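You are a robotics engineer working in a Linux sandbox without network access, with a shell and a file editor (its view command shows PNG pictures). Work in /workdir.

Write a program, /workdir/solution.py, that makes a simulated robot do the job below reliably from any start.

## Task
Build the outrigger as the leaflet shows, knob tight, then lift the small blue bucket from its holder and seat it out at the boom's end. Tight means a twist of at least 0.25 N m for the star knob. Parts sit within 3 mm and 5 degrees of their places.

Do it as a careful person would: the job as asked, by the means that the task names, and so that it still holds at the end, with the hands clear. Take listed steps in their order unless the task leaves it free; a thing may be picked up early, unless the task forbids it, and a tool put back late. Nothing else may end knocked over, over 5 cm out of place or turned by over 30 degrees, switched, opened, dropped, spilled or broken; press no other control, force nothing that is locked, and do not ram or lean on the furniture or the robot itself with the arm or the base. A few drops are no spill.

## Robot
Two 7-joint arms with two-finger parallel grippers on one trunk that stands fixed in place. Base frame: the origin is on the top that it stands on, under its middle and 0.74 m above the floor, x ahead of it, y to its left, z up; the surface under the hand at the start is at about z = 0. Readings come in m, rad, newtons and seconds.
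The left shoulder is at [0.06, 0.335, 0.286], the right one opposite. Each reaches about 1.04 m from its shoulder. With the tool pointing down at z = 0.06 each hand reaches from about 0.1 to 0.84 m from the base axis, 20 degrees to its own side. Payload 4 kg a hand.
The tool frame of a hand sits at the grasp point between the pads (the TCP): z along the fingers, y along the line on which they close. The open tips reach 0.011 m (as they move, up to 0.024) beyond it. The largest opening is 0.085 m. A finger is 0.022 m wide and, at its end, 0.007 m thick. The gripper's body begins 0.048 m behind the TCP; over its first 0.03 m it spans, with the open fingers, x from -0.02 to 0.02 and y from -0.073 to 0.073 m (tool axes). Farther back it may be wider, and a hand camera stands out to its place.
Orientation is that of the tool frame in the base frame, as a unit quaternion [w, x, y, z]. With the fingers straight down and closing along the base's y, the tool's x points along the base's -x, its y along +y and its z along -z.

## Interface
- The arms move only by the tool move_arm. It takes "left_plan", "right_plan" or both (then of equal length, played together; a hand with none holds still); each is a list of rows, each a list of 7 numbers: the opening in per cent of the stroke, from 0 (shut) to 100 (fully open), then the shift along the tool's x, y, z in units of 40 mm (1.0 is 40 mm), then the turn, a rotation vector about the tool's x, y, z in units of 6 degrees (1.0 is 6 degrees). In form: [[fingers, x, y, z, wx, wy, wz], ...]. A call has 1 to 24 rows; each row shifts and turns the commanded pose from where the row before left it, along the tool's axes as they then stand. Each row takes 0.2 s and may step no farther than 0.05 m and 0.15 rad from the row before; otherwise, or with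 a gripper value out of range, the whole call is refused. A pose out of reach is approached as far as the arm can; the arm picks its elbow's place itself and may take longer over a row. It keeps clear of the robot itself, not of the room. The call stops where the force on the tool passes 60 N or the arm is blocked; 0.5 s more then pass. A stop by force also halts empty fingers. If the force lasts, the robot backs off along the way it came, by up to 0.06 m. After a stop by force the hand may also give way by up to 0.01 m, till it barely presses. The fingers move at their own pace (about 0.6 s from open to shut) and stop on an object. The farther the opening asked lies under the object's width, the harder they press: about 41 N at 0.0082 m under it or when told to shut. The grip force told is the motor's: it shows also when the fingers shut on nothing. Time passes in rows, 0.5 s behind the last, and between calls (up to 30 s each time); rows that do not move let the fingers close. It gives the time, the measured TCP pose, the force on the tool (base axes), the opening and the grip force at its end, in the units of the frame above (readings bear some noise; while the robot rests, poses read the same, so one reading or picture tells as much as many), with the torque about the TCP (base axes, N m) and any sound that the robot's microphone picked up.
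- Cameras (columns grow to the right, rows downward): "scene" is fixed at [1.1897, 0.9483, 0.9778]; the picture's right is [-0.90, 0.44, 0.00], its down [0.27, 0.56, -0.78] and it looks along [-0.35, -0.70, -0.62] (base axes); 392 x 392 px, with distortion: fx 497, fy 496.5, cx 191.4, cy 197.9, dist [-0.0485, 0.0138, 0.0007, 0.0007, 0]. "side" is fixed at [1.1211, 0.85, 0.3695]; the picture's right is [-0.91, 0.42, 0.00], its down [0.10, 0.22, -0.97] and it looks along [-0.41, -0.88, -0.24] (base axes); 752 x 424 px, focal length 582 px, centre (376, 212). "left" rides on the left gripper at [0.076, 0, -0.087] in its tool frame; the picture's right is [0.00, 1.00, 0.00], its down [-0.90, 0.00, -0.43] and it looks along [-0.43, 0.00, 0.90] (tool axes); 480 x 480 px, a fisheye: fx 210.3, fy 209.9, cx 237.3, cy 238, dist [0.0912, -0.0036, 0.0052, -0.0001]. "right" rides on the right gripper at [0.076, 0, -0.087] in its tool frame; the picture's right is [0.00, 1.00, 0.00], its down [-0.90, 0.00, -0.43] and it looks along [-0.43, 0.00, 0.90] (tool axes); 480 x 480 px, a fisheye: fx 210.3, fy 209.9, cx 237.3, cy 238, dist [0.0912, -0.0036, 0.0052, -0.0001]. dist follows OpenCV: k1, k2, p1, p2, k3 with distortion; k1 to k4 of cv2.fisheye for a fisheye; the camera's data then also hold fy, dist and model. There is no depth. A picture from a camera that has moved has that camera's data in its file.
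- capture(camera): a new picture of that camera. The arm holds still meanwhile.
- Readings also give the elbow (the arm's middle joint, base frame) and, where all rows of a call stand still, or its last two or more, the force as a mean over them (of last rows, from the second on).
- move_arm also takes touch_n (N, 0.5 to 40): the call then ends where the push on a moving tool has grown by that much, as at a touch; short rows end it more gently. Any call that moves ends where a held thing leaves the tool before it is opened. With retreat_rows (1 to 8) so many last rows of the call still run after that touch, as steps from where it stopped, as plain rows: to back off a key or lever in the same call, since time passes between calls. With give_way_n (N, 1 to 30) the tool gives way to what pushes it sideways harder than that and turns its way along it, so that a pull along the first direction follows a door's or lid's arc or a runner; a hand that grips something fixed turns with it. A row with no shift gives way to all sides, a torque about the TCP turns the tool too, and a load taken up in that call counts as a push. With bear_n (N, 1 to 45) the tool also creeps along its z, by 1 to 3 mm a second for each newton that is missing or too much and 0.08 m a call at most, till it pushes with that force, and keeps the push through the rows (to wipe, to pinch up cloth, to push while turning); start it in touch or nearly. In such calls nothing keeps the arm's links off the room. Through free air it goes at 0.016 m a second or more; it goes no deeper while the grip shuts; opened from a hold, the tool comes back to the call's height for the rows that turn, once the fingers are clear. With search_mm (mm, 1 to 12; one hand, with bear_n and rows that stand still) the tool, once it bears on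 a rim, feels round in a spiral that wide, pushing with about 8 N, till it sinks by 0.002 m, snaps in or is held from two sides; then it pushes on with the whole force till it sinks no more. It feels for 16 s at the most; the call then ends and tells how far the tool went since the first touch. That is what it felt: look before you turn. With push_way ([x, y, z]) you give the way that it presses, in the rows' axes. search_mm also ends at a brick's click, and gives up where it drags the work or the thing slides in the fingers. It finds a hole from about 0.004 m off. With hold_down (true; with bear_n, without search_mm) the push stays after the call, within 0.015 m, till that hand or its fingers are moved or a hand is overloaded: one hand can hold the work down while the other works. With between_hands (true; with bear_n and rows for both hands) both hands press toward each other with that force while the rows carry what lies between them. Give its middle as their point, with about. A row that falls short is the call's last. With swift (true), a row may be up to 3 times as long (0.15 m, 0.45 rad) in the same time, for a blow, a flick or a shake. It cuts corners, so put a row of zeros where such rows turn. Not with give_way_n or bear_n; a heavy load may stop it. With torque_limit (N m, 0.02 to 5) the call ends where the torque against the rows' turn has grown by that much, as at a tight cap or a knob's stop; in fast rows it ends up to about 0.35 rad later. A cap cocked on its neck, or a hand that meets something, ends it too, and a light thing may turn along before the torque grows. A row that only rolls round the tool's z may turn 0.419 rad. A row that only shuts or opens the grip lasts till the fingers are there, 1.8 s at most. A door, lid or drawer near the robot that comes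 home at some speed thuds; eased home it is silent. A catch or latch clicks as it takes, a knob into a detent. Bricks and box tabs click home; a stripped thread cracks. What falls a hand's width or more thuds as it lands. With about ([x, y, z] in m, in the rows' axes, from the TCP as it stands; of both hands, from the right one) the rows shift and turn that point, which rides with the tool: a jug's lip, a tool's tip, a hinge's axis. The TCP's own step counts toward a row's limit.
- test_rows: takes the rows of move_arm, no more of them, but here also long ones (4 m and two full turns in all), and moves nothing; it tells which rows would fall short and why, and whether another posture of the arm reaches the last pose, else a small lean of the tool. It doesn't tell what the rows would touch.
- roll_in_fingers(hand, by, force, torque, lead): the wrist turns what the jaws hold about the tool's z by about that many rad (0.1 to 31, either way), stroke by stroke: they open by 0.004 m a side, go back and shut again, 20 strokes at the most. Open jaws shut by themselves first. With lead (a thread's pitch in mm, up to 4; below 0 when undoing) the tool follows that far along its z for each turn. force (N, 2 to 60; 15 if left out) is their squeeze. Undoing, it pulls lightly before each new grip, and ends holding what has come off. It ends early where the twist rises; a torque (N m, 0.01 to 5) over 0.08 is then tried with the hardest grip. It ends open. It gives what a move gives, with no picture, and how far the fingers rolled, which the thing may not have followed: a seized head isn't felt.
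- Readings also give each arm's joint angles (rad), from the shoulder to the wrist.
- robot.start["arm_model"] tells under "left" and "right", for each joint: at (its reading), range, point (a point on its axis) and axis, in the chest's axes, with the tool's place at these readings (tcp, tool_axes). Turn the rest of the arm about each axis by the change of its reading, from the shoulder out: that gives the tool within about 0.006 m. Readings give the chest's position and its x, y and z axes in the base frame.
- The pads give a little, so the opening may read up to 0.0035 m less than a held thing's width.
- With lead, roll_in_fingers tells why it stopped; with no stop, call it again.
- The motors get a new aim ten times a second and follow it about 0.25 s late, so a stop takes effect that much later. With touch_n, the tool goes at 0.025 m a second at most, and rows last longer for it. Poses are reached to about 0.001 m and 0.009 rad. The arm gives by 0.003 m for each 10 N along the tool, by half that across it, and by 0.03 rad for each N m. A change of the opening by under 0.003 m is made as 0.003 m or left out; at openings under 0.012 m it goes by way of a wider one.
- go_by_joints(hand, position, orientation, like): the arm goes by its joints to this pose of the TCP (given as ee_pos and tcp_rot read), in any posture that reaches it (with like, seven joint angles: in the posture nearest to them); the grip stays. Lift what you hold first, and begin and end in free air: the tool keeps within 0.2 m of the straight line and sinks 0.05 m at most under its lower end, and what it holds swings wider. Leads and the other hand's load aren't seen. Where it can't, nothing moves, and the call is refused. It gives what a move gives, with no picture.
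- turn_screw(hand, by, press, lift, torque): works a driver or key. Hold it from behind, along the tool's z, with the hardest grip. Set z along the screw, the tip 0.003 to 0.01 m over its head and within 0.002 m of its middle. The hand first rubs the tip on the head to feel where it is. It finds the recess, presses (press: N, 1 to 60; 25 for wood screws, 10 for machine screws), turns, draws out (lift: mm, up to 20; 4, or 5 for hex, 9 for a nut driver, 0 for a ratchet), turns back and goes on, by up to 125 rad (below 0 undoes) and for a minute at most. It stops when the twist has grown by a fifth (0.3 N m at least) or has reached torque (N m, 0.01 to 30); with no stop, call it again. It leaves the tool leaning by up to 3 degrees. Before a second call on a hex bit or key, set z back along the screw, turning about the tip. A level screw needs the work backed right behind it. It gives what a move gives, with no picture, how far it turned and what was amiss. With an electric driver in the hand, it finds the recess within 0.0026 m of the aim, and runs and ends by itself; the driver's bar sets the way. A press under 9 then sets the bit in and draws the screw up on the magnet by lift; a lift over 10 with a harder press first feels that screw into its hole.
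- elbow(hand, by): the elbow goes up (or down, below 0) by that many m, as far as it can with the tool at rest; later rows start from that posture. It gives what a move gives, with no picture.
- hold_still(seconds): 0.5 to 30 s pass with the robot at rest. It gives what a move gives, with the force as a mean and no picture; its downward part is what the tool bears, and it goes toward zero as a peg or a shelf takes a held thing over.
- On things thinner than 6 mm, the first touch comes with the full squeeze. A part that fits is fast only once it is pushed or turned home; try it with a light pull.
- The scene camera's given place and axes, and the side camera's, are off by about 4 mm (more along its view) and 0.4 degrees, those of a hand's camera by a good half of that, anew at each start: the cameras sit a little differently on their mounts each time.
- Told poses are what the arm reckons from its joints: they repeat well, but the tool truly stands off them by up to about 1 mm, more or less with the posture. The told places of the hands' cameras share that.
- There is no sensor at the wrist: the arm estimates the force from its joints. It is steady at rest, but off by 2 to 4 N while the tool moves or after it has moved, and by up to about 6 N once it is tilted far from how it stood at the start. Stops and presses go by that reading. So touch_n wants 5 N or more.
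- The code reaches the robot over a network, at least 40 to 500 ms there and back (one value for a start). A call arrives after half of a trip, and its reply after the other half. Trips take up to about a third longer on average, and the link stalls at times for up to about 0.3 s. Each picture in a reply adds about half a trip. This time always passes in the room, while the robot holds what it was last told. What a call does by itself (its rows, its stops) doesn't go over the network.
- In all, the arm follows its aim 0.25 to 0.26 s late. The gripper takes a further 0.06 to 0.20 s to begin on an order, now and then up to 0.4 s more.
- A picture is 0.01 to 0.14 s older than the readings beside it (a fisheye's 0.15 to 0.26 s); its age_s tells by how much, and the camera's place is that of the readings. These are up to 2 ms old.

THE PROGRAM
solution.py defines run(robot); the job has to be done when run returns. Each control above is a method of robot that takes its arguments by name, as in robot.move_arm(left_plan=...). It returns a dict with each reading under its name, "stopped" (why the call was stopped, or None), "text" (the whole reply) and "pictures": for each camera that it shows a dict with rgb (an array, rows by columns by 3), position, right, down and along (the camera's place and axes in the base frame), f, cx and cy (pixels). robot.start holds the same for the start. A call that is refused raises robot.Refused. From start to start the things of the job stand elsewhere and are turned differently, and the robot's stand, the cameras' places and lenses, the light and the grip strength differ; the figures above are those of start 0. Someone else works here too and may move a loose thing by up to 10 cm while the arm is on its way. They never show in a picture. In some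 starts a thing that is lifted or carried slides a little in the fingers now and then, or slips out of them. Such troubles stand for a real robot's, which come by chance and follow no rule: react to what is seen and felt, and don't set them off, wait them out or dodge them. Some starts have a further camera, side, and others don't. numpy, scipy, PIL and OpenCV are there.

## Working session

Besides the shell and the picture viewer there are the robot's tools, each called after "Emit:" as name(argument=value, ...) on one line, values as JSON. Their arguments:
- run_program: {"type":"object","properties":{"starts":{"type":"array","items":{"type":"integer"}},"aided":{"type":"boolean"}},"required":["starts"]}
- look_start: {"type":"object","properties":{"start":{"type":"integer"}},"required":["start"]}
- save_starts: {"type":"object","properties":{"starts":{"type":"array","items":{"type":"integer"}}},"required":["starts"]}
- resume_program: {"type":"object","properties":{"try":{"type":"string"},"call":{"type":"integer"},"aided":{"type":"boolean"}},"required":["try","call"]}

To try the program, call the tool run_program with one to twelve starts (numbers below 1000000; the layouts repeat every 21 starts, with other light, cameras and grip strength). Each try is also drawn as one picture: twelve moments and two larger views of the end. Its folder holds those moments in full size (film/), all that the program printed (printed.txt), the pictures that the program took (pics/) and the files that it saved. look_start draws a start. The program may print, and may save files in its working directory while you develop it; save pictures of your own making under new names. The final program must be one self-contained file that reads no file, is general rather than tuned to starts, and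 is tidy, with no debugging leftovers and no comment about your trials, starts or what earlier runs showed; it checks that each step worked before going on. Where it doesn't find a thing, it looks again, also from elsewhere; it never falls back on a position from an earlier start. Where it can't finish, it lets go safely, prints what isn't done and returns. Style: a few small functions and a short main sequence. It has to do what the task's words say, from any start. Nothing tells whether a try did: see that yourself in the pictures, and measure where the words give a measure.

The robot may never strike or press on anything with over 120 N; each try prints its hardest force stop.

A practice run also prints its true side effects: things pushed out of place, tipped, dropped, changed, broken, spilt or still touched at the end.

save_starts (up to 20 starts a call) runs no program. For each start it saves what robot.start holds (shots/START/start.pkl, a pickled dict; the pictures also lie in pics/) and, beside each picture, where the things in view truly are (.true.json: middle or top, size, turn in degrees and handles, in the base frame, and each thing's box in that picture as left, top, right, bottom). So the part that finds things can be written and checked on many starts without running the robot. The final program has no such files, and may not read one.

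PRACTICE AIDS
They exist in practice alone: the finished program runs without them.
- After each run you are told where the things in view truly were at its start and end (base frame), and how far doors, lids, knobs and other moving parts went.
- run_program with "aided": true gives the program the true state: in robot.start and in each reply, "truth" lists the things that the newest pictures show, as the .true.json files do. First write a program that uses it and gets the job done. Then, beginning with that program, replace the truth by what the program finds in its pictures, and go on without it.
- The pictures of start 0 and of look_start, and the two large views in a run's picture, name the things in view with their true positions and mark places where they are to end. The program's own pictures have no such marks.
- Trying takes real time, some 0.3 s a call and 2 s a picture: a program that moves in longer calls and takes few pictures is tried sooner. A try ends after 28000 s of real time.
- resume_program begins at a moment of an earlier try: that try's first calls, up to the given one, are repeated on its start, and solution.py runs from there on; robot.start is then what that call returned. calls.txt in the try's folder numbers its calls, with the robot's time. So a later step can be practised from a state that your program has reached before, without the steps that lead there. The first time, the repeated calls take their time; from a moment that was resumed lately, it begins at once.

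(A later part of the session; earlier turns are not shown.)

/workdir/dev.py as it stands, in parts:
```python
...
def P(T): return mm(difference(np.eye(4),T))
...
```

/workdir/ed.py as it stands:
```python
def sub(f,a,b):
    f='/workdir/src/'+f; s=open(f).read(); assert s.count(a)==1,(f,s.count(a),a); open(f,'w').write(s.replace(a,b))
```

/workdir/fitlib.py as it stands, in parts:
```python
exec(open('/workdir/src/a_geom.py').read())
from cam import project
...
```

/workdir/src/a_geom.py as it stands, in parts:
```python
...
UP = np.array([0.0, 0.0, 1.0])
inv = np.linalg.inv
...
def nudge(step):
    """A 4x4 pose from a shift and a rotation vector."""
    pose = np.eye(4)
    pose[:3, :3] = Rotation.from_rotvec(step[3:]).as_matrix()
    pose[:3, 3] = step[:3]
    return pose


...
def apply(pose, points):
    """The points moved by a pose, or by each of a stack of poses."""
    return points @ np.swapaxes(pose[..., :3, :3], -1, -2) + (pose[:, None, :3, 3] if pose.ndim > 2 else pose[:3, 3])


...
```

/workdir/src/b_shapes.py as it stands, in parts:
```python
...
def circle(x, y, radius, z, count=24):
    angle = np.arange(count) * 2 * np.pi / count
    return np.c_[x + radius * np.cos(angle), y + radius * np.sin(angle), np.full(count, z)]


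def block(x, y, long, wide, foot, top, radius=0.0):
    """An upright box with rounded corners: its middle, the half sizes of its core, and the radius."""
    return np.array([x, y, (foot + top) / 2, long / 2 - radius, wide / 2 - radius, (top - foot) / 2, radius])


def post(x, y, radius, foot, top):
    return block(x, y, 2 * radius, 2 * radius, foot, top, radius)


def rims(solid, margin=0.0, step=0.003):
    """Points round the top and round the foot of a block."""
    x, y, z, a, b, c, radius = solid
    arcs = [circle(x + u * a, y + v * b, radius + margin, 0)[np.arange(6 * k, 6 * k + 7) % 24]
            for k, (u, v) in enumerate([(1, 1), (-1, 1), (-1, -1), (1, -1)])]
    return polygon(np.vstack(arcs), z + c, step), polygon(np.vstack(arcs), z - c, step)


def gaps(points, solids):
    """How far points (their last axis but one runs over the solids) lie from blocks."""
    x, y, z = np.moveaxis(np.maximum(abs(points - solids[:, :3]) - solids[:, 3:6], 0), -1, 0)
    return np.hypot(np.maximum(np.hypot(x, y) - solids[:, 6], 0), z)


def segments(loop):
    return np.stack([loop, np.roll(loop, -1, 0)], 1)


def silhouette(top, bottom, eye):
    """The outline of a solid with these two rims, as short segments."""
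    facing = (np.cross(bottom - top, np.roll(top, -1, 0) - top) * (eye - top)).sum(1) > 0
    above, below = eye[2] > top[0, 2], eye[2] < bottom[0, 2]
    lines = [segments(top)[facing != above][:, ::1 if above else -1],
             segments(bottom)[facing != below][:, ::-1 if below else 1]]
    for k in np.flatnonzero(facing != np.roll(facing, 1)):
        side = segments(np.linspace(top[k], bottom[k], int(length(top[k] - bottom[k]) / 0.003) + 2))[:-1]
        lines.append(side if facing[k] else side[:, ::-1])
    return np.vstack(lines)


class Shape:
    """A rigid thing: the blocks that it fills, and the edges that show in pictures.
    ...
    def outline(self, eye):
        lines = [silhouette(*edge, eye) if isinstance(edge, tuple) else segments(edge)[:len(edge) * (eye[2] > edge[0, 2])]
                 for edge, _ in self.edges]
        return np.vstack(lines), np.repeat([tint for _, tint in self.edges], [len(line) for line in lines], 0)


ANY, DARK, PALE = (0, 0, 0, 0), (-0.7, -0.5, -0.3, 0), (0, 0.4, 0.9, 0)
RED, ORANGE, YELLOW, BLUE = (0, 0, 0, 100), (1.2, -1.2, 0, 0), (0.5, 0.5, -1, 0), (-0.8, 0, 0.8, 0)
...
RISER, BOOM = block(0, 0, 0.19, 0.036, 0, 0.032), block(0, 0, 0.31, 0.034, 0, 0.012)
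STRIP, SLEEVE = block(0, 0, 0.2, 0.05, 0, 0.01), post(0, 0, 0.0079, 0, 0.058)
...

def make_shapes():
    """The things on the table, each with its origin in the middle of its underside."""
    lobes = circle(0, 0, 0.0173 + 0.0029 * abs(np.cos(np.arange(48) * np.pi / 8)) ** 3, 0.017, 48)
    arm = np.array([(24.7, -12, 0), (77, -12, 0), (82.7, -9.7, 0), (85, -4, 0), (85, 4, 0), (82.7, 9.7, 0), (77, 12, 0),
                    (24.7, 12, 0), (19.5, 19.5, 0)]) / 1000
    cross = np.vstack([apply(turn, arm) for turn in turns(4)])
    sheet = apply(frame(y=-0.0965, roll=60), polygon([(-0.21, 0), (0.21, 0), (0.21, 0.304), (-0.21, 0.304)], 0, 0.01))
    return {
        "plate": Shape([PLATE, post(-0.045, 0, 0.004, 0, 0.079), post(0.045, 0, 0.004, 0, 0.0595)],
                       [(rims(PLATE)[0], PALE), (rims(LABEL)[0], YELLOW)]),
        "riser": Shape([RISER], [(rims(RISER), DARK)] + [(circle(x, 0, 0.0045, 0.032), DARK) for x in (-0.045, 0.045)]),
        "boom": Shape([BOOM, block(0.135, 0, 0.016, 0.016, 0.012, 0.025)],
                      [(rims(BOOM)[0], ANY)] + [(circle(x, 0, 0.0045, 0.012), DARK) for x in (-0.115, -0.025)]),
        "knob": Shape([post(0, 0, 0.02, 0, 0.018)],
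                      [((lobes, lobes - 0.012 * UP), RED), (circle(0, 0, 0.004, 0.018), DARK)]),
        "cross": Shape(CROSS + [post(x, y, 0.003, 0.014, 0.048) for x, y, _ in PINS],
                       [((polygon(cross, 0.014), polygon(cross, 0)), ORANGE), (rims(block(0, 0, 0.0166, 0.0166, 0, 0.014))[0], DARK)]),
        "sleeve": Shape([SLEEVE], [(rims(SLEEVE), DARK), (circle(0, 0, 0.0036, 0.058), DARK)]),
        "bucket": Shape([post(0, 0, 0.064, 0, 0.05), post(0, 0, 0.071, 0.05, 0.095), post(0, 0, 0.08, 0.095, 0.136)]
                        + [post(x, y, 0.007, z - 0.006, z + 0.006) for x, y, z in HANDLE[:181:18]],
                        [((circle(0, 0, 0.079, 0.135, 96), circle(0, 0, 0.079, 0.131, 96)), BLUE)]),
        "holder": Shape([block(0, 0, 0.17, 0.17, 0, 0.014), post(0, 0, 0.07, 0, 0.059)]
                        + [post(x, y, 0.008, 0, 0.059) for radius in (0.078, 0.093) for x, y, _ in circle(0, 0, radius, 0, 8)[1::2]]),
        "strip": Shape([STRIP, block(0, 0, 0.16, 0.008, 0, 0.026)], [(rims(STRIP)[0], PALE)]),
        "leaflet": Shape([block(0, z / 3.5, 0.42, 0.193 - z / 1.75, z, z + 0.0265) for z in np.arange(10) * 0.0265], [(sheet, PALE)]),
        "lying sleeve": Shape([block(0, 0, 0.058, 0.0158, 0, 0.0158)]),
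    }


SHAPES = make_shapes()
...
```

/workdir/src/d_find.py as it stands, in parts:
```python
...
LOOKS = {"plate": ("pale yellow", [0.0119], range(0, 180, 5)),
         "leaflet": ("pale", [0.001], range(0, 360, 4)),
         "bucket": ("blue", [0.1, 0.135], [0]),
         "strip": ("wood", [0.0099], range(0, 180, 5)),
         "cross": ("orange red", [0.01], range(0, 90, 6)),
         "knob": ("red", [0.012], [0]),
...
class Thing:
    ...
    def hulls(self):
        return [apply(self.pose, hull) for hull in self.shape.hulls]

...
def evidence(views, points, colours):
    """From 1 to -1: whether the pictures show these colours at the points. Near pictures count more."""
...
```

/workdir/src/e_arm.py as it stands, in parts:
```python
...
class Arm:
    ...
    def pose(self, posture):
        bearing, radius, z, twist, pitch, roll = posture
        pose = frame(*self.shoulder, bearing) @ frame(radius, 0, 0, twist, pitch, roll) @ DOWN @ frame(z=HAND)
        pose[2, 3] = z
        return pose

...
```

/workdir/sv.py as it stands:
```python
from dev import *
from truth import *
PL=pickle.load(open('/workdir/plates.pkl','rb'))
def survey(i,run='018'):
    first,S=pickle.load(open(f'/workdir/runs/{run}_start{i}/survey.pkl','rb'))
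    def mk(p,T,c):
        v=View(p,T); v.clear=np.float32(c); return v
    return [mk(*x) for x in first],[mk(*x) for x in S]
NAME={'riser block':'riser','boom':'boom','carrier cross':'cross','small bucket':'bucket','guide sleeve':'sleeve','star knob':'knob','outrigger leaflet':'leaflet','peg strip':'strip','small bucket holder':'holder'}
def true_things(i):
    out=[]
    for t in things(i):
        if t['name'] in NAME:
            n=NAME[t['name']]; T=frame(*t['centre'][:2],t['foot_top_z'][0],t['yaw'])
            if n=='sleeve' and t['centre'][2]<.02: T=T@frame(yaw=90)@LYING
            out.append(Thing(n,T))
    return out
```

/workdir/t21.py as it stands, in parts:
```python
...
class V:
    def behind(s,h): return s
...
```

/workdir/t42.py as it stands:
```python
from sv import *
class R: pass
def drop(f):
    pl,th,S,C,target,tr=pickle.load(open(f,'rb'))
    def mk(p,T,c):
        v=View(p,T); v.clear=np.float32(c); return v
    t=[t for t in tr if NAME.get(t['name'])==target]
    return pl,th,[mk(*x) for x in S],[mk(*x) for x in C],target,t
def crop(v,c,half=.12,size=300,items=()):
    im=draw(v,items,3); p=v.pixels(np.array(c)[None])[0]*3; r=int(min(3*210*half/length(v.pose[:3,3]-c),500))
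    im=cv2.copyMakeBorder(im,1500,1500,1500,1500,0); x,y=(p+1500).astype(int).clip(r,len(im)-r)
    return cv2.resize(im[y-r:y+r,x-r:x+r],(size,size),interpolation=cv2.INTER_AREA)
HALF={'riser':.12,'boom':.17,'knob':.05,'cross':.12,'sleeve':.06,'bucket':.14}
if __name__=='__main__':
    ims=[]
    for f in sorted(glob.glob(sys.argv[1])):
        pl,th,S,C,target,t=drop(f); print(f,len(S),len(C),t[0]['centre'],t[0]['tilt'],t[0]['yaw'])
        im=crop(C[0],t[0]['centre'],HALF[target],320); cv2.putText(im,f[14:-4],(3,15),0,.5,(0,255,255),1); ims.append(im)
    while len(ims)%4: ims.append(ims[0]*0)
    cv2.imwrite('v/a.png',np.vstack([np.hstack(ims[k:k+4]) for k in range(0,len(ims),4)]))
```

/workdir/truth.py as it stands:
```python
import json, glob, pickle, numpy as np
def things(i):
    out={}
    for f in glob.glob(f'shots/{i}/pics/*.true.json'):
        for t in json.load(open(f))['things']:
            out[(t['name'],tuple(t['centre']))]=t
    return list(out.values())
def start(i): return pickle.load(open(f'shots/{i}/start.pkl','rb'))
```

```bash
cd /workdir && cat t21.py; cat t36.py; cat t37.py; cat all21.sh
```

```text
# the whole program's motions on true layouts, with no robot and no pictures
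from sv import *
import dev
class R:
    class Refused(Exception): pass
out=[]; rows=[0]
def fplay(s,poses,**how):
    for p in poses:
        if not s.reaches(p) and length(s.links(p)[2]-s.shoulder)>0.733: out.append('UNREACH')
    tw=s.posture_now()[3]
    for p in poses: t=s.posture(p)[3]; tw=t+360*round((tw-t)/360)
    rows[0]+=len(poses)+5
    s.tool=s.aim=poses[-1]; s.stopped=''; s.joints=[s.winding*np.radians(s.posture(s.tool)[0]),.4,0,0,0,0,s.winding*np.radians(tw)]; s.elbow=s.links(s.tool)[1]
    s.width=s.opening*STROKE/100
    if s.opening==0: s.width=WIDTHS[CUR[0].name]
    if s.load: s.load.pose=s.tool@s.held
CUR=[None]
_route=dev.route
def route(arm,*a,**k):
    t=time.time(); p=_route(arm,*a,**k)
    if arm.load and len(a)>3 and a[3] is not None:
        d=min(length((q@arm.held)[:2,3]-a[3]) for q in p)
        if d<.115: out.append(f'OVER{d:.3f}')
    if time.time()-t>1.5: out.append(f'slow{time.time()-t:.0f}')
    return p
dev.route=route
Arm.play=fplay; Arm.mirrored=lambda s:False; Arm.raise_elbow=lambda s:None
class V:
    def behind(s,h): return s
Arm.look=lambda s,p=None:V(); Thing.refit=lambda s,*a,**k:1.0
dev.measure_hold=lambda b,a:V(); dev.twist_up=lambda *a:True; dev.camera_mount=lambda p:CAMERA_MOUNT
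dev.evidence=lambda v,p,c:np.ones(len(p))
_carry=dev.carry
def carry(bench,plan,entry,base=None):
    a=plan.arm; tilt=np.degrees(np.arccos(min(1,-plan.pick[2,2]))); CUR[0]=plan.thing
    out.append(f"{plan.thing.name[:4]}{'' if base else '>TABLE'}:{a.side[0]} c{plan.cost:.1f}"+(f" t{tilt:.0f}" if tilt>9 else '')+(f" r{abs(np.degrees(np.arcsin(plan.pick[2,1]))):.0f}" if abs(plan.pick[2,1])>.01 and plan.thing.name!='bucket' else ''))
    _carry(bench,plan,entry,base)
dev.carry=carry
_settle=dev.settle
def settle(b,t):
    _pm=dev.plan_move; L=[]
    def pm(*a,**k):
        p=_pm(*a,**k); L.append(p); return p
    dev.plan_move=pm; r=_settle(b,t); dev.plan_move=_pm; p=L[-1]
    out.append('NOSETTLE' if not p else f"settle:{p.arm.side[0]} c{p.cost:.1f} t{np.degrees(np.arccos(min(1,-p.pick[2,2]))):.0f} r{abs(np.degrees(np.arcsin(p.pick[2,1]))):.0f}")
    return r
dev.settle=settle
def bench_for(i,things=None):
    r=R(); r.start=start(i); b=Bench(r); b.plate=Thing('plate',PL[i%21]); b.plate.seated=True
    b.fixtures.append(Thing("limits", b.plate.pose, LIMITS))
    b.things=[b.plate]
    n=sum(len(b.look_over(apply(b.plate.pose,np.array(s)))) for s in STATIONS[0])
    if n<5: out.append(f'views {n}')
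    b.things=[b.plate]+(things or true_things(i))
    if not b.named('holder'): b.things.append(Thing('holder',raised(b.named('bucket')[0].pose,-.014)))
    return b
def whole(i,things=None):
    t0=time.time(); out.clear(); rows[0]=0; b=bench_for(i,things); ok=True
    try:
        for st in STEPS:
            p=fit_part(b,st)
            if st.name=='knob': tighten(b,p)
    except Trouble as e: out.append('FAIL '+str(e)); ok=False
    return ok,f"{i} "+' | '.join(out)+f' ({time.time()-t0:.0f}s, {rows[0]} rows)',b
if __name__=='__main__':
    for i in map(int,sys.argv[1:]): print(whole(i)[1],flush=True)
# planner stress: noisy layouts, optionally with one loose thing moved
from t21 import *
def layout(i,rng,move):
    T=true_things(i); moved=''
    for t in T:
        if t.name!='holder': t.pose=frame(*rng.normal(0,.001,2))@t.pose@(frame(yaw=rng.normal(0,1.5) if t.name not in('sleeve','knob') else rng.uniform(0,360)*(not t.lies())))
    fixed=[Thing('plate',PL[i%21]),Thing('trunk',np.eye(4),Shape([post(.06,y,.09,0,.35) for y in(-.335,0,.335)]))]
    while move:
        c=[t for t in T if t.name in('riser','boom','knob','cross','sleeve')]; t=c[rng.integers(len(c))]; a=rng.uniform(0,6.28); d=rng.uniform(.03,.1)
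        p=frame(d*np.cos(a),d*np.sin(a))@t.pose; p[:3,:3]=frame(yaw=rng.uniform(-20,20))[:3,:3]@p[:3,:3]; p[2,3]=.0079 if t.lies() else 0
        loc=apply(inv(PL[i%21]),apply(p,t.shape.skin)); flat=apply(p,t.shape.skin)*(1,1,0)+(0,0,.005)
        if loc[:,1].min()>-.27 and Obstacles([o for o in T+fixed if o is not t]).distances(flat).min()>.01 and min(length(p[:2,3]-(.06,y)) for y in(-.335,.335))<.85:
            t.pose=p; moved=f'[{t.name} to {P(inv(PL[i%21])@p)[:2].round()}] '; break
    return T,moved
if __name__=='__main__':
  for seed in range(int(sys.argv[1]),int(sys.argv[2])):
    rng=np.random.default_rng(seed); i=seed%21; i+=21*(i<19 and seed//21%2); T,moved=layout(i,rng,int(sys.argv[3]))
    ok,s,b=whole(i,T); print('ok  ' if ok else 'BAD ',seed,moved+s,flush=True)
from sv import *
import dev
class R: pass
def saved(d,n=1):
    i=int(d.split('start')[1]); pl,th,S=pickle.load(open(f'{d}/survey{n:02d}.pkl','rb')); V=[]
    for p,T,c in S: v=View(p,T); v.clear=np.float32(c); V.append(v)
    r=R(); r.start=start(i%21); b=Bench(r); b.things=[]
    for name,pose,seated in th:
        t=Thing(name,pose); t.seated=seated; b.things.append(t)
    b.plate=b.things[0]; b.fixtures.append(Thing("limits", pl, LIMITS))
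    return b,V
if __name__=='__main__':
    b,V=saved(sys.argv[1]); name=sys.argv[2]
    c=apply(b.plate.pose, np.array([0.12, 0, 0]))
    for pose,score in itertools.islice(likely_places(V,name,c,.62),20):
        t,share=recognise(V,name,pose,b.things); print(P(inv(b.plate.pose)@pose)[[0,1,5]].round(),'->',P(inv(b.plate.pose)@t.pose)[[0,1,5]].round(),f'{score:.2f} {share:.2f} {score*share:.2f}',taken(pose[:3,3],b.things+b.fixtures))
    tr=[t for t in true_things(int(sys.argv[1].split('start')[1])%21) if t.name==name]
    cv2.imwrite('v/a.png',np.hstack([cv2.resize(draw(v,[(name,t.pose) for t in tr],1),(320,320),interpolation=cv2.INTER_AREA) for v in V]))
(python3 t21.py 0 1 2 3 4 5 6 7 8 9 10 > v/o1.txt 2>&1 &  python3 t21.py 11 12 13 14 15 16 17 18 19 20 > v/o2.txt 2>&1; wait); cat v/o1.txt v/o2.txt
```

```bash
cd /workdir && sed -n '22,70p' runs/030_start131/log.txt | cut -c1-210; python3 - <<'E'
from sv import *
for i in range(21):
    pl=PL[i]; T=true_things(i)
    L=np.array([P(inv(pl)@t.pose)[:2] for t in T if t.name!='leaflet']); B=np.array([t.pose[:2,3] for t in T if t.name!='leaflet'])
    print(i,P(pl)[[0,1,5]].round(),'plate-frame box',L.min(0).round(),L.max(0).round(),'base minx',B[:,0].min().round(2),'y',B[:,1].min().round(2),B[:,1].max().round(2))
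E
```

```text
fit_part TROUBLE dropped on purpose
  #25 t69 move_arm {'left_plan': 4} p[ 343.9 -230.1  136.5] F[-1.4  0.   0.6] w54.4  
  #26 t72 move_arm {'left_plan': 7} p[ 343.5 -230.4  161.6] F[-0.4 -0.3  1.7] w54.4  
  #27 t74 move_arm {'left_plan': 8} p[ 343.7 -230.   191.6] F[-2.2  1.7  1. ] w54.4  
  #28 t76 move_arm {'left_plan': 6} p[ 343.7 -230.2  200. ] F[-0.1  2.8  1.4] w54.4  
  #29 t81 move_arm {'left_plan': 17} p[ 311.7 -166.2  201. ] F[1.1 0.6 2.8] w54.4  
refit[3] riser share 0.14 moved [-3.8  0.8  0.  -0.  -0.  -0.4] at [-3.8  0.8 12.  -0.  -0.  -0.4] ERR [-64.  107.7  11.9]
  #31 t85 move_arm {'left_plan': 15} p[240.7  18.3 340.7] F[-1.3  0.8  1.2] w54.4  
  #32 t88 move_arm {'right_plan': 11} p[ 376.7 -421.8  320.5] F[1.8 0.2 0.1] w85.2  
  #34 t94 move_arm {'right_plan': 19} p[ 385.9 -280.6  319.8] F[ 0.7 -1.  -2. ] w85.2  
  #36 t98 move_arm {'left_plan': 14} p[528.4 -29.8 319.7] F[0.6 1.3 0.2] w54.4  
  #38 t102 move_arm {'left_plan': 11} p[615.6 133.8 320.6] F[ 0.3 -0.6  3.2] w54.4  
  #40 t106 move_arm {'left_plan': 15} p[306.6  29.6 318. ] F[-1.1  0.8  1.1] w54.4  
  #42 t113 move_arm {'right_plan': 15} p[ 314.2 -585.   339.7] F[0.7 2.3 0. ] w85.2  
  #43 t117 move_arm {'left_plan': 17} p[ 344.4 -239.8  312.9] F[-1.9  1.8  2.3] w54.4  
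  #45 t126 move_arm {'left_plan': 20} p[599.7 324.  274.2] F[-0.6  0.1  2.6] w54.4  
  #46 t131 move_arm {'left_plan': 20} p[165.3 744.3 227.6] F[-0.9  0.1  1.9] w54.4  
  #47 t136 move_arm {'left_plan': 20} p[-184.9  549.6  190.4] F[0.6 0.8 1.5] w54.4  
  #48 t139 elbow {'hand': 'left', 'by': 0.25} p[-185.1  549.4  190. ] F[-0.4  0.1  2.5] w54.4 q[-1.6  0.3  1.   2.1 -0.3  0.9 -0.7]  ['left hand out of reach, approached as far as the arm can: row 1']
refit[4] sleeve share 0.03 moved [ 1.4  0.9  0.  -0.   0.   0. ] at [145.8 754.8   0.2   0.   -0.  -45.1] ERR [  3.9 865.2   0. ]
  #50 t141 move_arm {'left_plan': 6} p[-187.1  549.9  198.1] F[0.  1.  1.3] w54.4  
refit[5] sleeve share 0.19 moved [ 0.   0.6  3.1  2.5  0.  -0. ] at [141.6 762.5   8.1 -63.5  72.8  63.5] ERR [  3.6 901.7 -21.1]
  #52 t145 move_arm {'right_plan': 11} p[ 448.6 -719.   379.8] F[0.6 1.2 0.2] w85.2  
  #53 t151 move_arm {'left_plan': 21} p[181.  713.4 319.5] F[-0.6  1.1  1.4] w54.4  
  #54 t156 move_arm {'left_plan': 21} p[542.3 233.5 320.1] F[-2.   2.1  0.2] w54.4  
  #55 t161 move_arm {'left_plan': 21} p[ 207.5 -211.5  319.7] F[-0.5  2.1  1.6] w54.4  
  #57 t166 move_arm {'left_plan': 17} p[239.5  18.3 338.9] F[-1.3  0.2 -0.2] w54.4  
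  #58 t170 move_arm {'right_plan': 18} p[ 389.4 -344.4  200.2] F[ 0.2 -1.5 -0.4] w85.2  
  #59 t173 elbow {'hand': 'right', 'by': 0.25} p[ 389.9 -344.6  199.9] F[ 0.2 -0.2 -0.8] w85.2 q[ 0.4  0.2  0.5  2.  -0.1  0.9 -0.9]  ['right hand out of reach, approached as far as the arm can: row 1']
  #61 t178 move_arm {'right_plan': 17} p[ 528.6 -266.8  199.4] F[0.6 1.2 1.2] w85.2  
  #63 t183 move_arm {'left_plan': 14} p[407.7 236.6 339.6] F[-3.2 -0.3  0.6] w54.4  
  #64 t186 move_arm {'right_plan': 13} p[702.4 -90.2 200.5] F[1.2 1.  0.5] w85.2  
  #66 t190 move_arm {'right_plan': 13} p[ 591.6 -187.7  381.2] F[1.2 0.1 0.1] w85.2  
  #67 t192 move_arm {'left_plan': 6} p[418.  217.  320.1] F[-2.4  0.6  0.2] w54.4  
  #69 t196 move_arm {'left_plan': 12} p[398.7  -4.  239.4] F[0.2 0.5 2.9] w54.4  
  #71 t204 move_arm {'right_plan': 20} p[ 313.3 -584.4  340.4] F[1.  1.4 1. ] w85.2  
  #72 t209 move_arm {'left_plan': 20} p[ 345.7 -239.4  315.4] F[0.7 1.2 0.5] w54.4  
  #74 t217 move_arm {'left_plan': 17} p[ 476.2 -155.2  188.6] F[-0.4 -0.4  2.2] w54.4  
refit[6] sleeve share 0.90 moved [ 0.8  1.2  0.  -0.   0.   0. ] at [ 142.6 -109.9    0.3    0.    -0.   -44.1] ERR [ 0.9 -0.1  0. ]
  #76 t254 move_arm {'left_plan': 21} p[587.6 484.3 187.7] F[-1.5  0.3  2. ] w54.4  
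  #77 t259 move_arm {'left_plan': 21} p[ -9.9 764.1 190. ] F[-1.8  0.7  2.6] w54.4  
  #78 t265 move_arm {'left_plan': 20} p[-271.   330.5  190.2] F[ 1.1  0.7 -0.1] w54.4  
refit[7] sleeve share 0.33 moved [ -5.5 -11.2  -0.    0.   -0.    0.1] at [ 81.4 651.8   0.3   0.   -0.  -45. ] ERR [-60.4 761.7   0. ]
survey 11 views; plate [ 344.12 -229.71   -0.23   -0.      0.     45.05]; plate* [0, 0, 0, 0]; leaflet [82, 233, 0, 1]; bucket [-235, -56, 14, -14]; holder [-235, -56, 0, -14]; strip [379, -174, 0, 0]; cross [4
TRUE [([60.4, -106.2, 16.2], [0.0, 0.032], 67.0)] FOUND 1
plan_step riser left cost 0.7 pick [-51.89   0.69   0.03 -60.82 -10.     0.  ] place [-67.83   0.65   0.04 112.88 -10.    -0.  ] [0.5s]
  #80 t270 move_arm {'left_plan': 12} p[-270.6  330.7  420.1] F[-1.  -0.3  1.1] w54.4  
fit_part TROUBLE there is no clear way for the left arm
  #82 t294 move_arm {'left_plan': 6} p[-270.6  330.7  420.1] F[-0.9 -0.1  1. ] w54.4  
0 [ 606. -219.   90.] plate-frame box [-254. -248.] [533.  78.] base minx 0.53 y -0.47 0.31
1 [511. -81. 135.] plate-frame box [-282. -256.] [511.  81.] base minx 0.11 y -0.34 0.31
2 [513. -80. 135.] plate-frame box [-243. -226.] [467.  62.] base minx 0.17 y -0.2 0.37
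3 [ 604. -219.   90.] plate-frame box [-294. -201.] [516.  75.] base minx 0.53 y -0.51 0.3
4 [513. -81. 135.] plate-frame box [-248. -244.] [425.  70.] base minx 0.16 y -0.29 0.34
5 [ 344. -230.   45.] plate-frame box [-235. -246.] [565.  30.] base minx 0.22 y -0.49 0.12
6 [ 606. -219.   90.] plate-frame box [-308. -228.] [568.  58.] base minx 0.55 y -0.53 0.35
7 [ 604. -221.   90.] plate-frame box [-275. -178.] [405.  94.] base minx 0.51 y -0.5 0.18
8 [ 273. -654.   45.] plate-frame box [-266. -233.] [515.  70.] base minx 0.04 y -0.8 -0.32
9 [512. -82. 135.] plate-frame box [-265. -227.] [392.  51.] base minx 0.24 y -0.28 0.36
10 [ 281. -205.   -0.] plate-frame box [-276. -196.] [437.  59.] base minx 0.0 y -0.4 -0.15
11 [510. -82. 135.] plate-frame box [-266. -178.] [482.  71.] base minx 0.15 y -0.27 0.34
12 [513. -81. 135.] plate-frame box [-282. -200.] [534. 137.] base minx 0.15 y -0.31 0.44
13 [ 605. -221.   90.] plate-frame box [-267. -221.] [524.  96.] base minx 0.51 y -0.49 0.3
14 [513. -81. 135.] plate-frame box [-254. -234.] [473. 114.] base minx 0.18 y -0.26 0.34
15 [ 329. -156.    0.] plate-frame box [-222. -233.] [508.  40.] base minx 0.11 y -0.39 -0.12
16 [511. -81. 134.] plate-frame box [-264. -237.] [381.  -5.] base minx 0.34 y -0.27 0.31
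17 [ 606. -220.   90.] plate-frame box [-273. -204.] [466.  33.] base minx 0.57 y -0.49 0.25
18 [ 607. -220.   90.] plate-frame box [-265. -213.] [543.  51.] base minx 0.56 y -0.48 0.32
19 [442. -82. 135.] plate-frame box [-282. -239.] [468.  94.] base minx 0.1 y -0.35 0.37
20 [ 600. -222.   90.] plate-frame box [-282. -210.] [499. 115.] base minx 0.48 y -0.5 0.28
```

```bash
cd /workdir && cat > t43.py <<'E'
from t42 import *
rows=[]
for f in sys.argv[1:]:
    pl,th,S,C,target,t=drop(f); print(f,t[0])
    rows.append(np.hstack([crop(v,t[0]['centre'],HALF[target],520) for v in C[:3]]))
cv2.imwrite('v/a.png',np.vstack(rows))
E
python3 t43.py runs/030_start147/drop1.pkl runs/030_start151/drop1.pkl runs/030_start130/drop2.pkl
```

```text
runs/030_start147/drop1.pkl {'name': 'boom', 'centre': [0.689, -0.106, 0.007], 'size': [0.31, 0.034, 0.025], 'yaw': 87.0, 'tilt': 177, 'foot_top_z': [-0.013, 0.026]}
runs/030_start151/drop1.pkl {'name': 'boom', 'centre': [0.436, -0.05, 0.058], 'size': [0.31, 0.034, 0.025], 'yaw': -151.0, 'tilt': 21, 'foot_top_z': [0.003, 0.113]}
runs/030_start130/drop2.pkl {'name': 'riser block', 'centre': [0.467, 0.005, 0.028], 'size': [0.19, 0.036, 0.032], 'yaw': 2.0, 'tilt': 180, 'foot_top_z': [0.012, 0.044]}
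```

View /workdir/v/a.png

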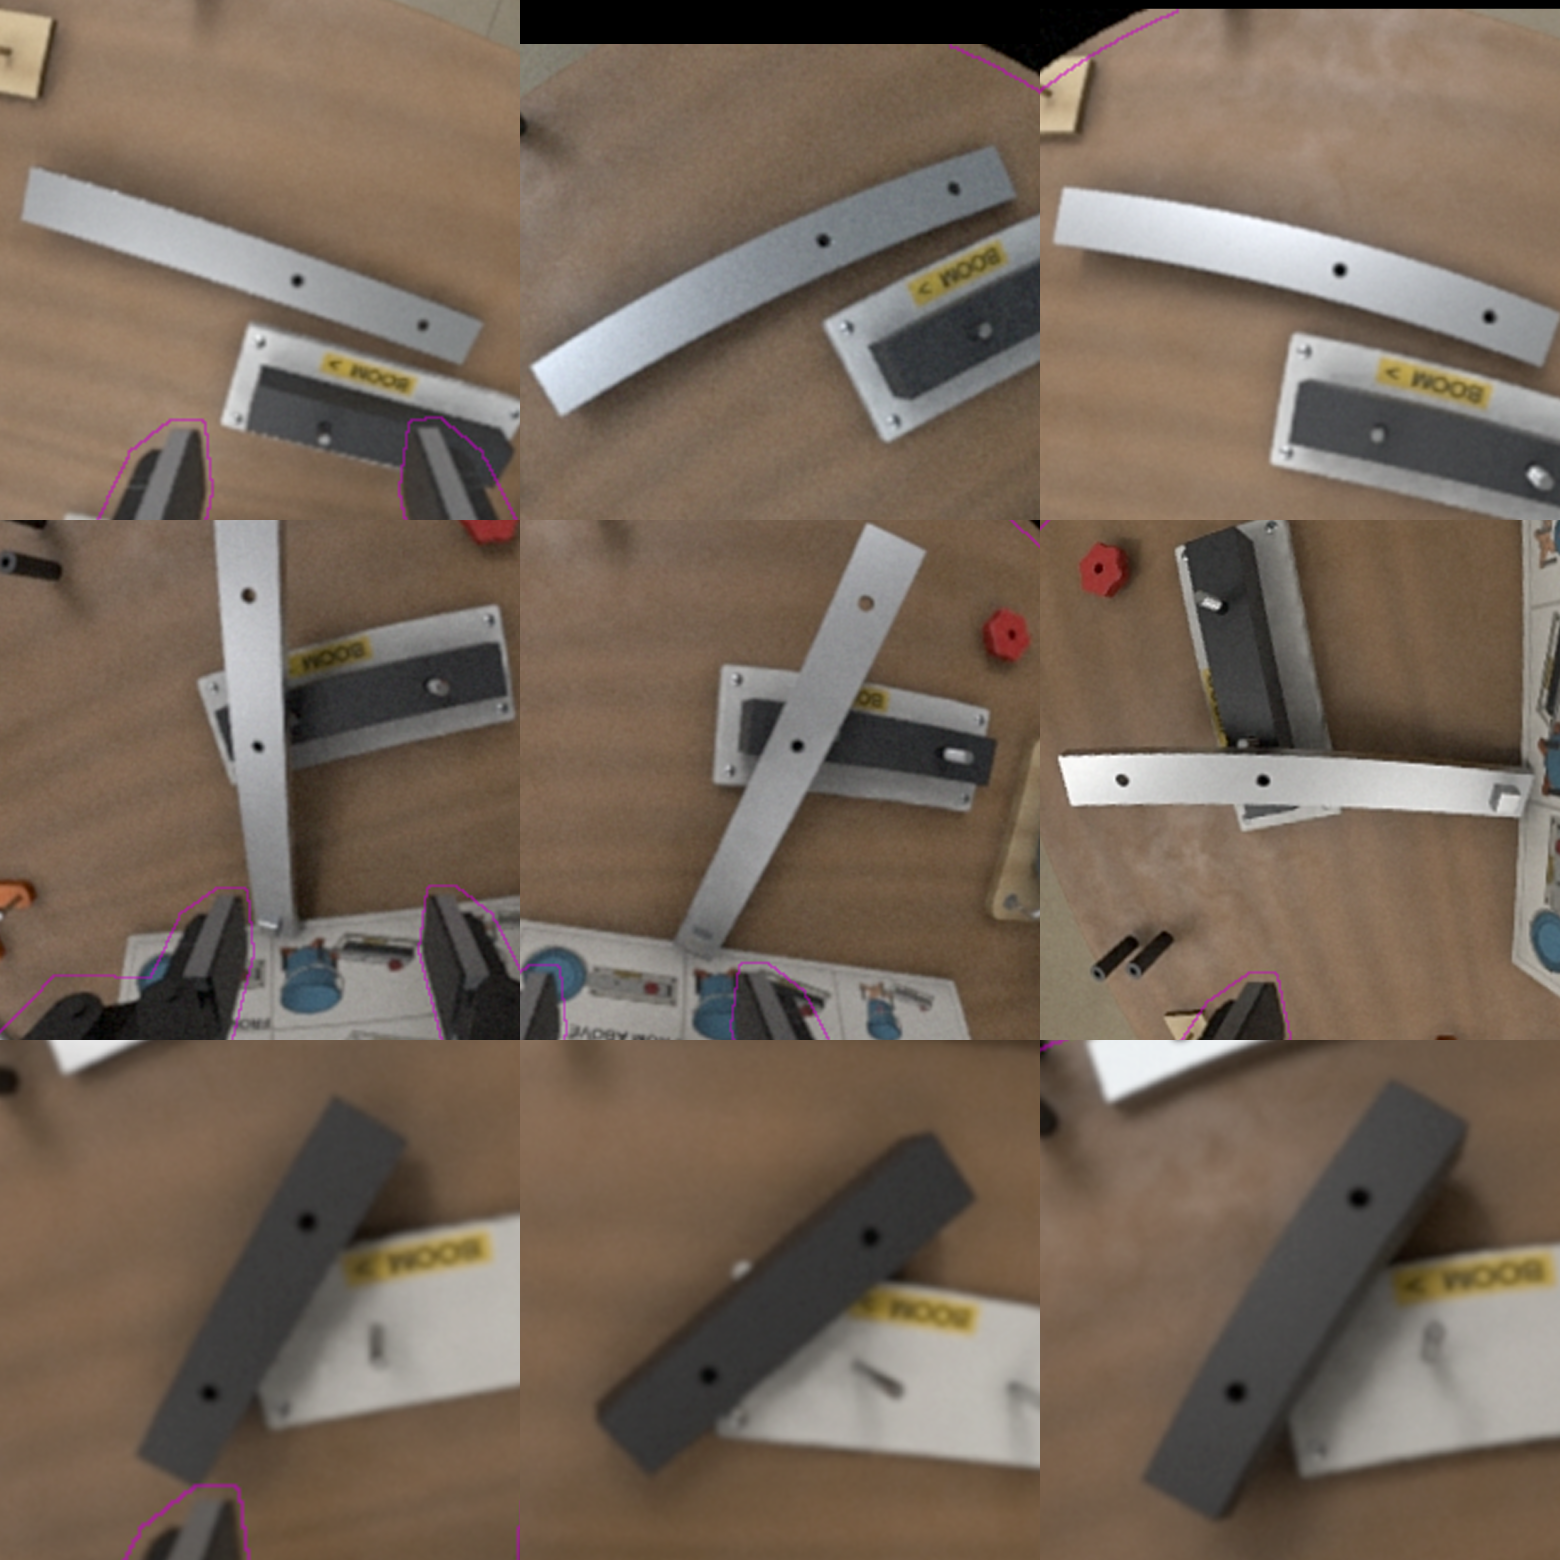

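```bash
cd /workdir && python3 t43.py runs/030_start172/drop2.pkl runs/030_start137/drop1.pkl runs/030_start145/drop1.pkl | cut -c1-200; python3 - <<'E'
import cv2
im=cv2.imread('/workdir/v/a.png'); cv2.imwrite('/workdir/v/a.png',cv2.resize(im,None,fx=.7,fy=.7,interpolation=cv2.INTER_AREA))
E
```

```text
runs/030_start172/drop2.pkl {'name': 'star knob', 'centre': [0.352, -0.172, 0.021], 'size': [0.04, 0.04, 0.018], 'yaw': -24.0, 'tilt': 124, 'foot_top_z': [-0.007, 0.049]}
runs/030_start137/drop1.pkl {'name': 'riser block', 'centre': [0.512, -0.081, 0.073], 'size': [0.19, 0.036, 0.032], 'yaw': 136.0, 'tilt': 5, 'foot_top_z': [0.048, 0.097]}
runs/030_start145/drop1.pkl {'name': 'riser block', 'centre': [0.504, -0.043, 0.018], 'size': [0.19, 0.036, 0.032], 'yaw': 134.0, 'tilt': 90, 'foot_top_z': [0.0, 0.036]}
```

View /workdir/v/a.png

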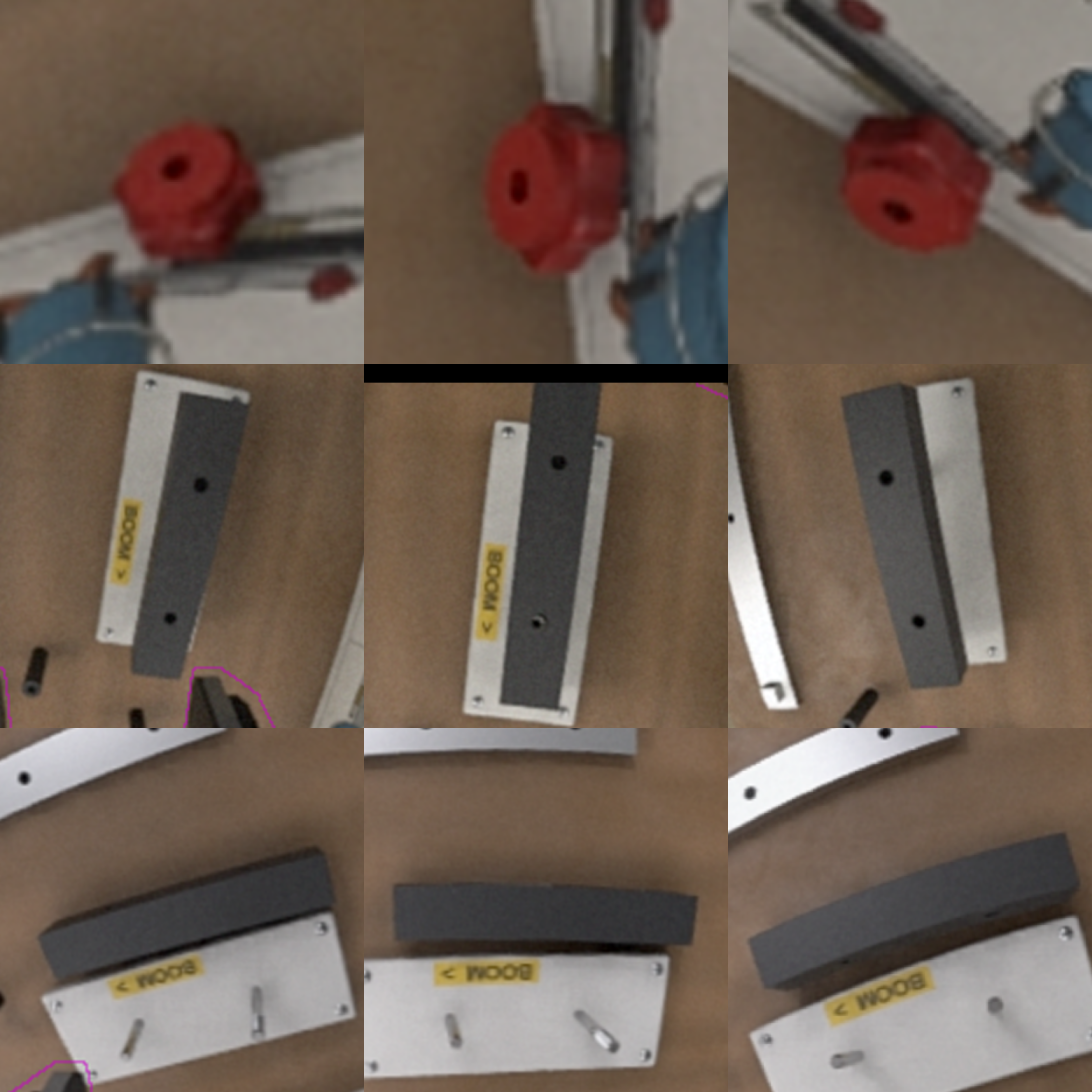

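```bash
cd /workdir && rm -rf old/src_030 && cp -r src old/src_030 && cat > p1.py <<'E'
from ed import sub
sub('a_geom.py','''    """A 4x4 pose from a shift and a rotation vector."""
    pose = np.eye(4)
    pose[:3, :3] = Rotation.from_rotvec(step[3:]).as_matrix()
    pose[:3, 3] = step[:3]
    return pose''','''    """A 4x4 pose from a shift and a rotation vector, or a stack of poses from a stack of such steps."""
    pose = np.tile(np.eye(4), (*step.shape[:-1], 1, 1))
    pose[..., :3, :3] = Rotation.from_rotvec(step[..., 3:]).as_matrix()
    pose[..., :3, 3] = step[..., :3]
    return pose''')
sub('b_shapes.py','''def silhouette(top, bottom, eye):''','''def face(loop, eye):
    """The outline of a flat face, as short segments, if the eye is on the side from which it runs anticlockwise."""
    return segments(loop)[:len(loop) * (np.cross(loop, np.roll(loop, -1, 0)).sum(0) @ (eye - loop[0]) > 0)]


def silhouette(top, bottom, eye):''')
sub('b_shapes.py','''        lines = [silhouette(*edge, eye) if isinstance(edge, tuple) else segments(edge)[:len(edge) * (eye[2] > edge[0, 2])]
                 for edge, _ in self.edges]
''','''        lines = [silhouette(*edge, eye) if isinstance(edge, tuple) else face(edge, eye) for edge, _ in self.edges]
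''')
sub('b_shapes.py','''def make_shapes():''','''def faces(solid, tint):
    top, bottom = rims(solid)
    return [(top, tint), (bottom[::-1], tint)]


def holes(xs, radius, depth):
    return [edge for x in xs for edge in [(circle(x, 0, radius, depth), DARK), (circle(x, 0, radius, 0)[::-1], DARK)]]


def make_shapes():''')
sub('b_shapes.py','''[(circle(x, 0, 0.0045, 0.032), DARK) for x in (-0.045, 0.045)]''','''holes((-0.045, 0.045), 0.0045, 0.032)''')
sub('b_shapes.py','''        "boom": Shape([BOOM, block(0.135, 0, 0.016, 0.016, 0.012, 0.025)],
                      [(rims(BOOM)[0], ANY)] + [(circle(x, 0, 0.0045, 0.012), DARK) for x in (-0.115, -0.025)]),
        "knob": Shape([post(0, 0, 0.02, 0, 0.018)],
                      [((lobes, lobes - 0.012 * UP), RED), (circle(0, 0, 0.004, 0.018), DARK)]),
''','''        "boom": Shape([BOOM, block(0.135, 0, 0.016, 0.016, 0.012, 0.025)], faces(BOOM, ANY) + holes((-0.115, -0.025), 0.0045, 0.012)),
        "knob": Shape([post(0, 0, 0.02, 0, 0.018)], [((lobes, lobes - 0.012 * UP), RED)] + holes([0], 0.004, 0.018)),
''')
sub('b_shapes.py','''(rims(block(0, 0, 0.0166, 0.0166, 0, 0.014))[0], DARK)]),''','''*faces(block(0, 0, 0.0166, 0.0166, 0, 0.014), DARK)]),''')
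sub('b_shapes.py','''[(rims(SLEEVE), DARK), (circle(0, 0, 0.0036, 0.058), DARK)]''','''[(rims(SLEEVE), DARK)] + holes([0], 0.0036, 0.058)''')
E
python3 p1.py
cat > t44.py <<'E'
from t42 import *
RANDOM=np.random.default_rng(0)
@functools.cache
def probes(shape):
    cloud = RANDOM.uniform(shape.skin.min(0) - 0.014, shape.skin.max(0) + 0.014, (5000, 3))
    gap = gaps(cloud[:, None], shape.solids).min(1)
    return cloud[gap == 0][:60], cloud[(gap > 0.005) & (gap < 0.014)][:90]
def tumbled_poses(views, name, centre, span):
    colours, (inside, around) = LOOKS[name][0], probes(SHAPES[name])
    levers = np.sqrt(inside.var(0).sum() - inside.var(0))
    def score(poses):
        found = evidence(views, apply(poses, np.vstack([inside, around])), colours)
        return (found[:, :len(inside)].mean(1) - found[:, len(inside):].mean(1)) / 2 + 10 * apply(poses, inside)[..., 2].min(1).clip(max=0)
    places = RANDOM.uniform((centre[0] - span, centre[1] - span, 0.01), (centre[0] + span, centre[1] + span, 0.1), (1, 20000, 3))
    places = places[0, np.argsort(-evidence(views, places, colours)[0])[:600]]
    poses = nudge(np.c_[places, Rotation.random(len(places), random_state=RANDOM).as_rotvec()])
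    scores = score(poses)
    for stride in np.geomspace(0.02, 0.001, 80):
        tried = poses @ nudge(RANDOM.normal(0, stride, (len(poses), 6)) / np.r_[1, 1, 1, levers] * RANDOM.integers(0, 2, (len(poses), 6)))
        gains = score(tried) - scores
        poses[gains > 0], scores = tried[gains > 0], scores + gains.clip(0)
        best = np.argsort(-scores)[:max(int(0.95 * len(poses)), 16)]
        poses, scores = poses[best], scores[best]
    return poses, scores
HC={'riser':.016,'boom':.0125,'cross':.024,'bucket':.068,'sleeve':.029,'knob':.009}
def desc(name,T): return f"c{(apply(T,np.array([0,0,HC[name]]))*1000).round()} tilt {np.degrees(np.arccos(T[2,2].clip(-1,1))):.0f} slopes {np.degrees(np.arcsin(T[2,:2].clip(-1,1))).round()}"
if __name__=='__main__':
  for f in sorted(glob.glob(sys.argv[1])):
    pl,th,S,C,target,t=drop(f); t0=time.time()
    K=[Thing(n,p) for n,p,s in th if n!=target and n in LOOKS and set(LOOKS[n][0].split())&set(LOOKS[target][0].split())]
    V=[v.behind([h for k in K for h in k.hulls()]) for v in (C if sys.argv[2]=='C' else S)]
    poses,sc=tumbled_poses(V,target,np.array(t[0]['centre'])+(.03,-.04,0),.15)
    print(f[9:],'true',np.array(t[0]['centre'])*1000,t[0]['tilt'],f'{time.time()-t0:.1f}s')
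    for k in (0,5,15): print('   ',f'{sc[k]:.2f}',desc(target,poses[k]))
E
python3 t44.py 'runs/030*/drop*.pkl' C
```

```text
start126/drop2.pkl true [ 711. -213.   16.] 180 0.5s
    0.56 c[ 722. -223.   62.] tilt 97 slopes [28. 61.]
    0.54 c[ 723. -228.   60.] tilt 57 slopes [-26.  46.]
    0.49 c[ 720. -251.   70.] tilt 62 slopes [-38.  39.]
start130/drop2.pkl true [467.   5.  28.] 180 0.5s
    0.65 c[468.   3.  37.] tilt 100 slopes [ -0. -80.]
    0.63 c[469.   7.  40.] tilt 64 slopes [ 1. 64.]
    0.58 c[473.   4.  44.] tilt 97 slopes [11. 77.]
start130/drop4.pkl true [529.  75.  18.] 90 0.5s
    0.72 c[531.  73.  25.] tilt 85 slopes [ 5. 83.]
    0.66 c[535.  68.  25.] tilt 104 slopes [ -5. -75.]
    0.59 c[523.  87.  67.] tilt 93 slopes [-28.  61.]
start131/drop2.pkl true [ 391. -263.   26.] 172 0.5s
    0.71 c[ 390. -263.   34.] tilt 75 slopes [ 1. 75.]
    0.65 c[ 394. -255.   35.] tilt 88 slopes [  4. -85.]
    0.59 c[ 397. -267.   63.] tilt 71 slopes [21. 61.]
start137/drop1.pkl true [512. -81.  73.] 5 0.5s
    0.71 c[513. -81.  77.] tilt 81 slopes [ 1. 81.]
    0.69 c[515. -83.  70.] tilt 77 slopes [ 5. 76.]
    0.64 c[511. -83.  84.] tilt 77 slopes [-17.  68.]
start145/drop1.pkl true [504. -43.  18.] 90 0.5s
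    0.64 c[501. -43.  32.] tilt 82 slopes [-2. 82.]
    0.62 c[497. -41.  24.] tilt 91 slopes [ -1. -88.]
    0.59 c[503. -42.  46.] tilt 81 slopes [ 8. 78.]
start147/drop1.pkl true [ 689. -106.    7.] 177 0.5s
    0.69 c[ 688. -101.   36.] tilt 11 slopes [  2. -11.]
    0.63 c[ 686. -117.   26.] tilt 168 slopes [-10.   6.]
    0.55 c[687. -88.  47.] tilt 13 slopes [ 9. -9.]
start147/drop2.pkl true [ 552. -146.   54.] 16 0.5s
    0.56 c[ 548. -134.   64.] tilt 27 slopes [ 20. -18.]
    0.52 c[ 553. -149.   55.] tilt 18 slopes [-13. -12.]
    0.46 c[534. -96.  62.] tilt 32 slopes [-20.  24.]
start151/drop1.pkl true [436. -50.  58.] 21 0.5s
    0.61 c[447. -45.  73.] tilt 13 slopes [13.  0.]
    0.48 c[430. -55.  68.] tilt 145 slopes [-15.  31.]
    0.44 c[406. -70.  51.] tilt 158 slopes [-14. -17.]
start152/drop1.pkl true [ 475. -278.    7.] 177 0.5s
    0.66 c[ 478. -277.   18.] tilt 165 slopes [-1. 15.]
    0.64 c[ 463. -286.   28.] tilt 19 slopes [ -4. -18.]
    0.59 c[ 509. -264.   10.] tilt 169 slopes [ 1. 11.]
start166/drop1.pkl true [445.  52.   7.] 177 0.5s
    0.68 c[452.  48.  25.] tilt 16 slopes [ -3. -16.]
    0.64 c[448.  50.  16.] tilt 172 slopes [ 1. -8.]
    0.56 c[467.  34.  15.] tilt 171 slopes [0. 9.]
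start166/drop2.pkl true [428.  25.   7.] 177 0.5s
    0.67 c[427.  21.  29.] tilt 17 slopes [  5. -17.]
    0.62 c[427.  27.  19.] tilt 170 slopes [-1. 10.]
    0.55 c[448.   9.  39.] tilt 13 slopes [ -2. -12.]
start172/drop2.pkl true [ 352. -172.   21.] 124 0.4s
    0.78 c[ 352. -170.   24.] tilt 141 slopes [-25. -27.]
    0.77 c[ 351. -173.   21.] tilt 46 slopes [18. 41.]
    0.75 c[ 350. -173.   23.] tilt 164 slopes [-16.  -2.]
```

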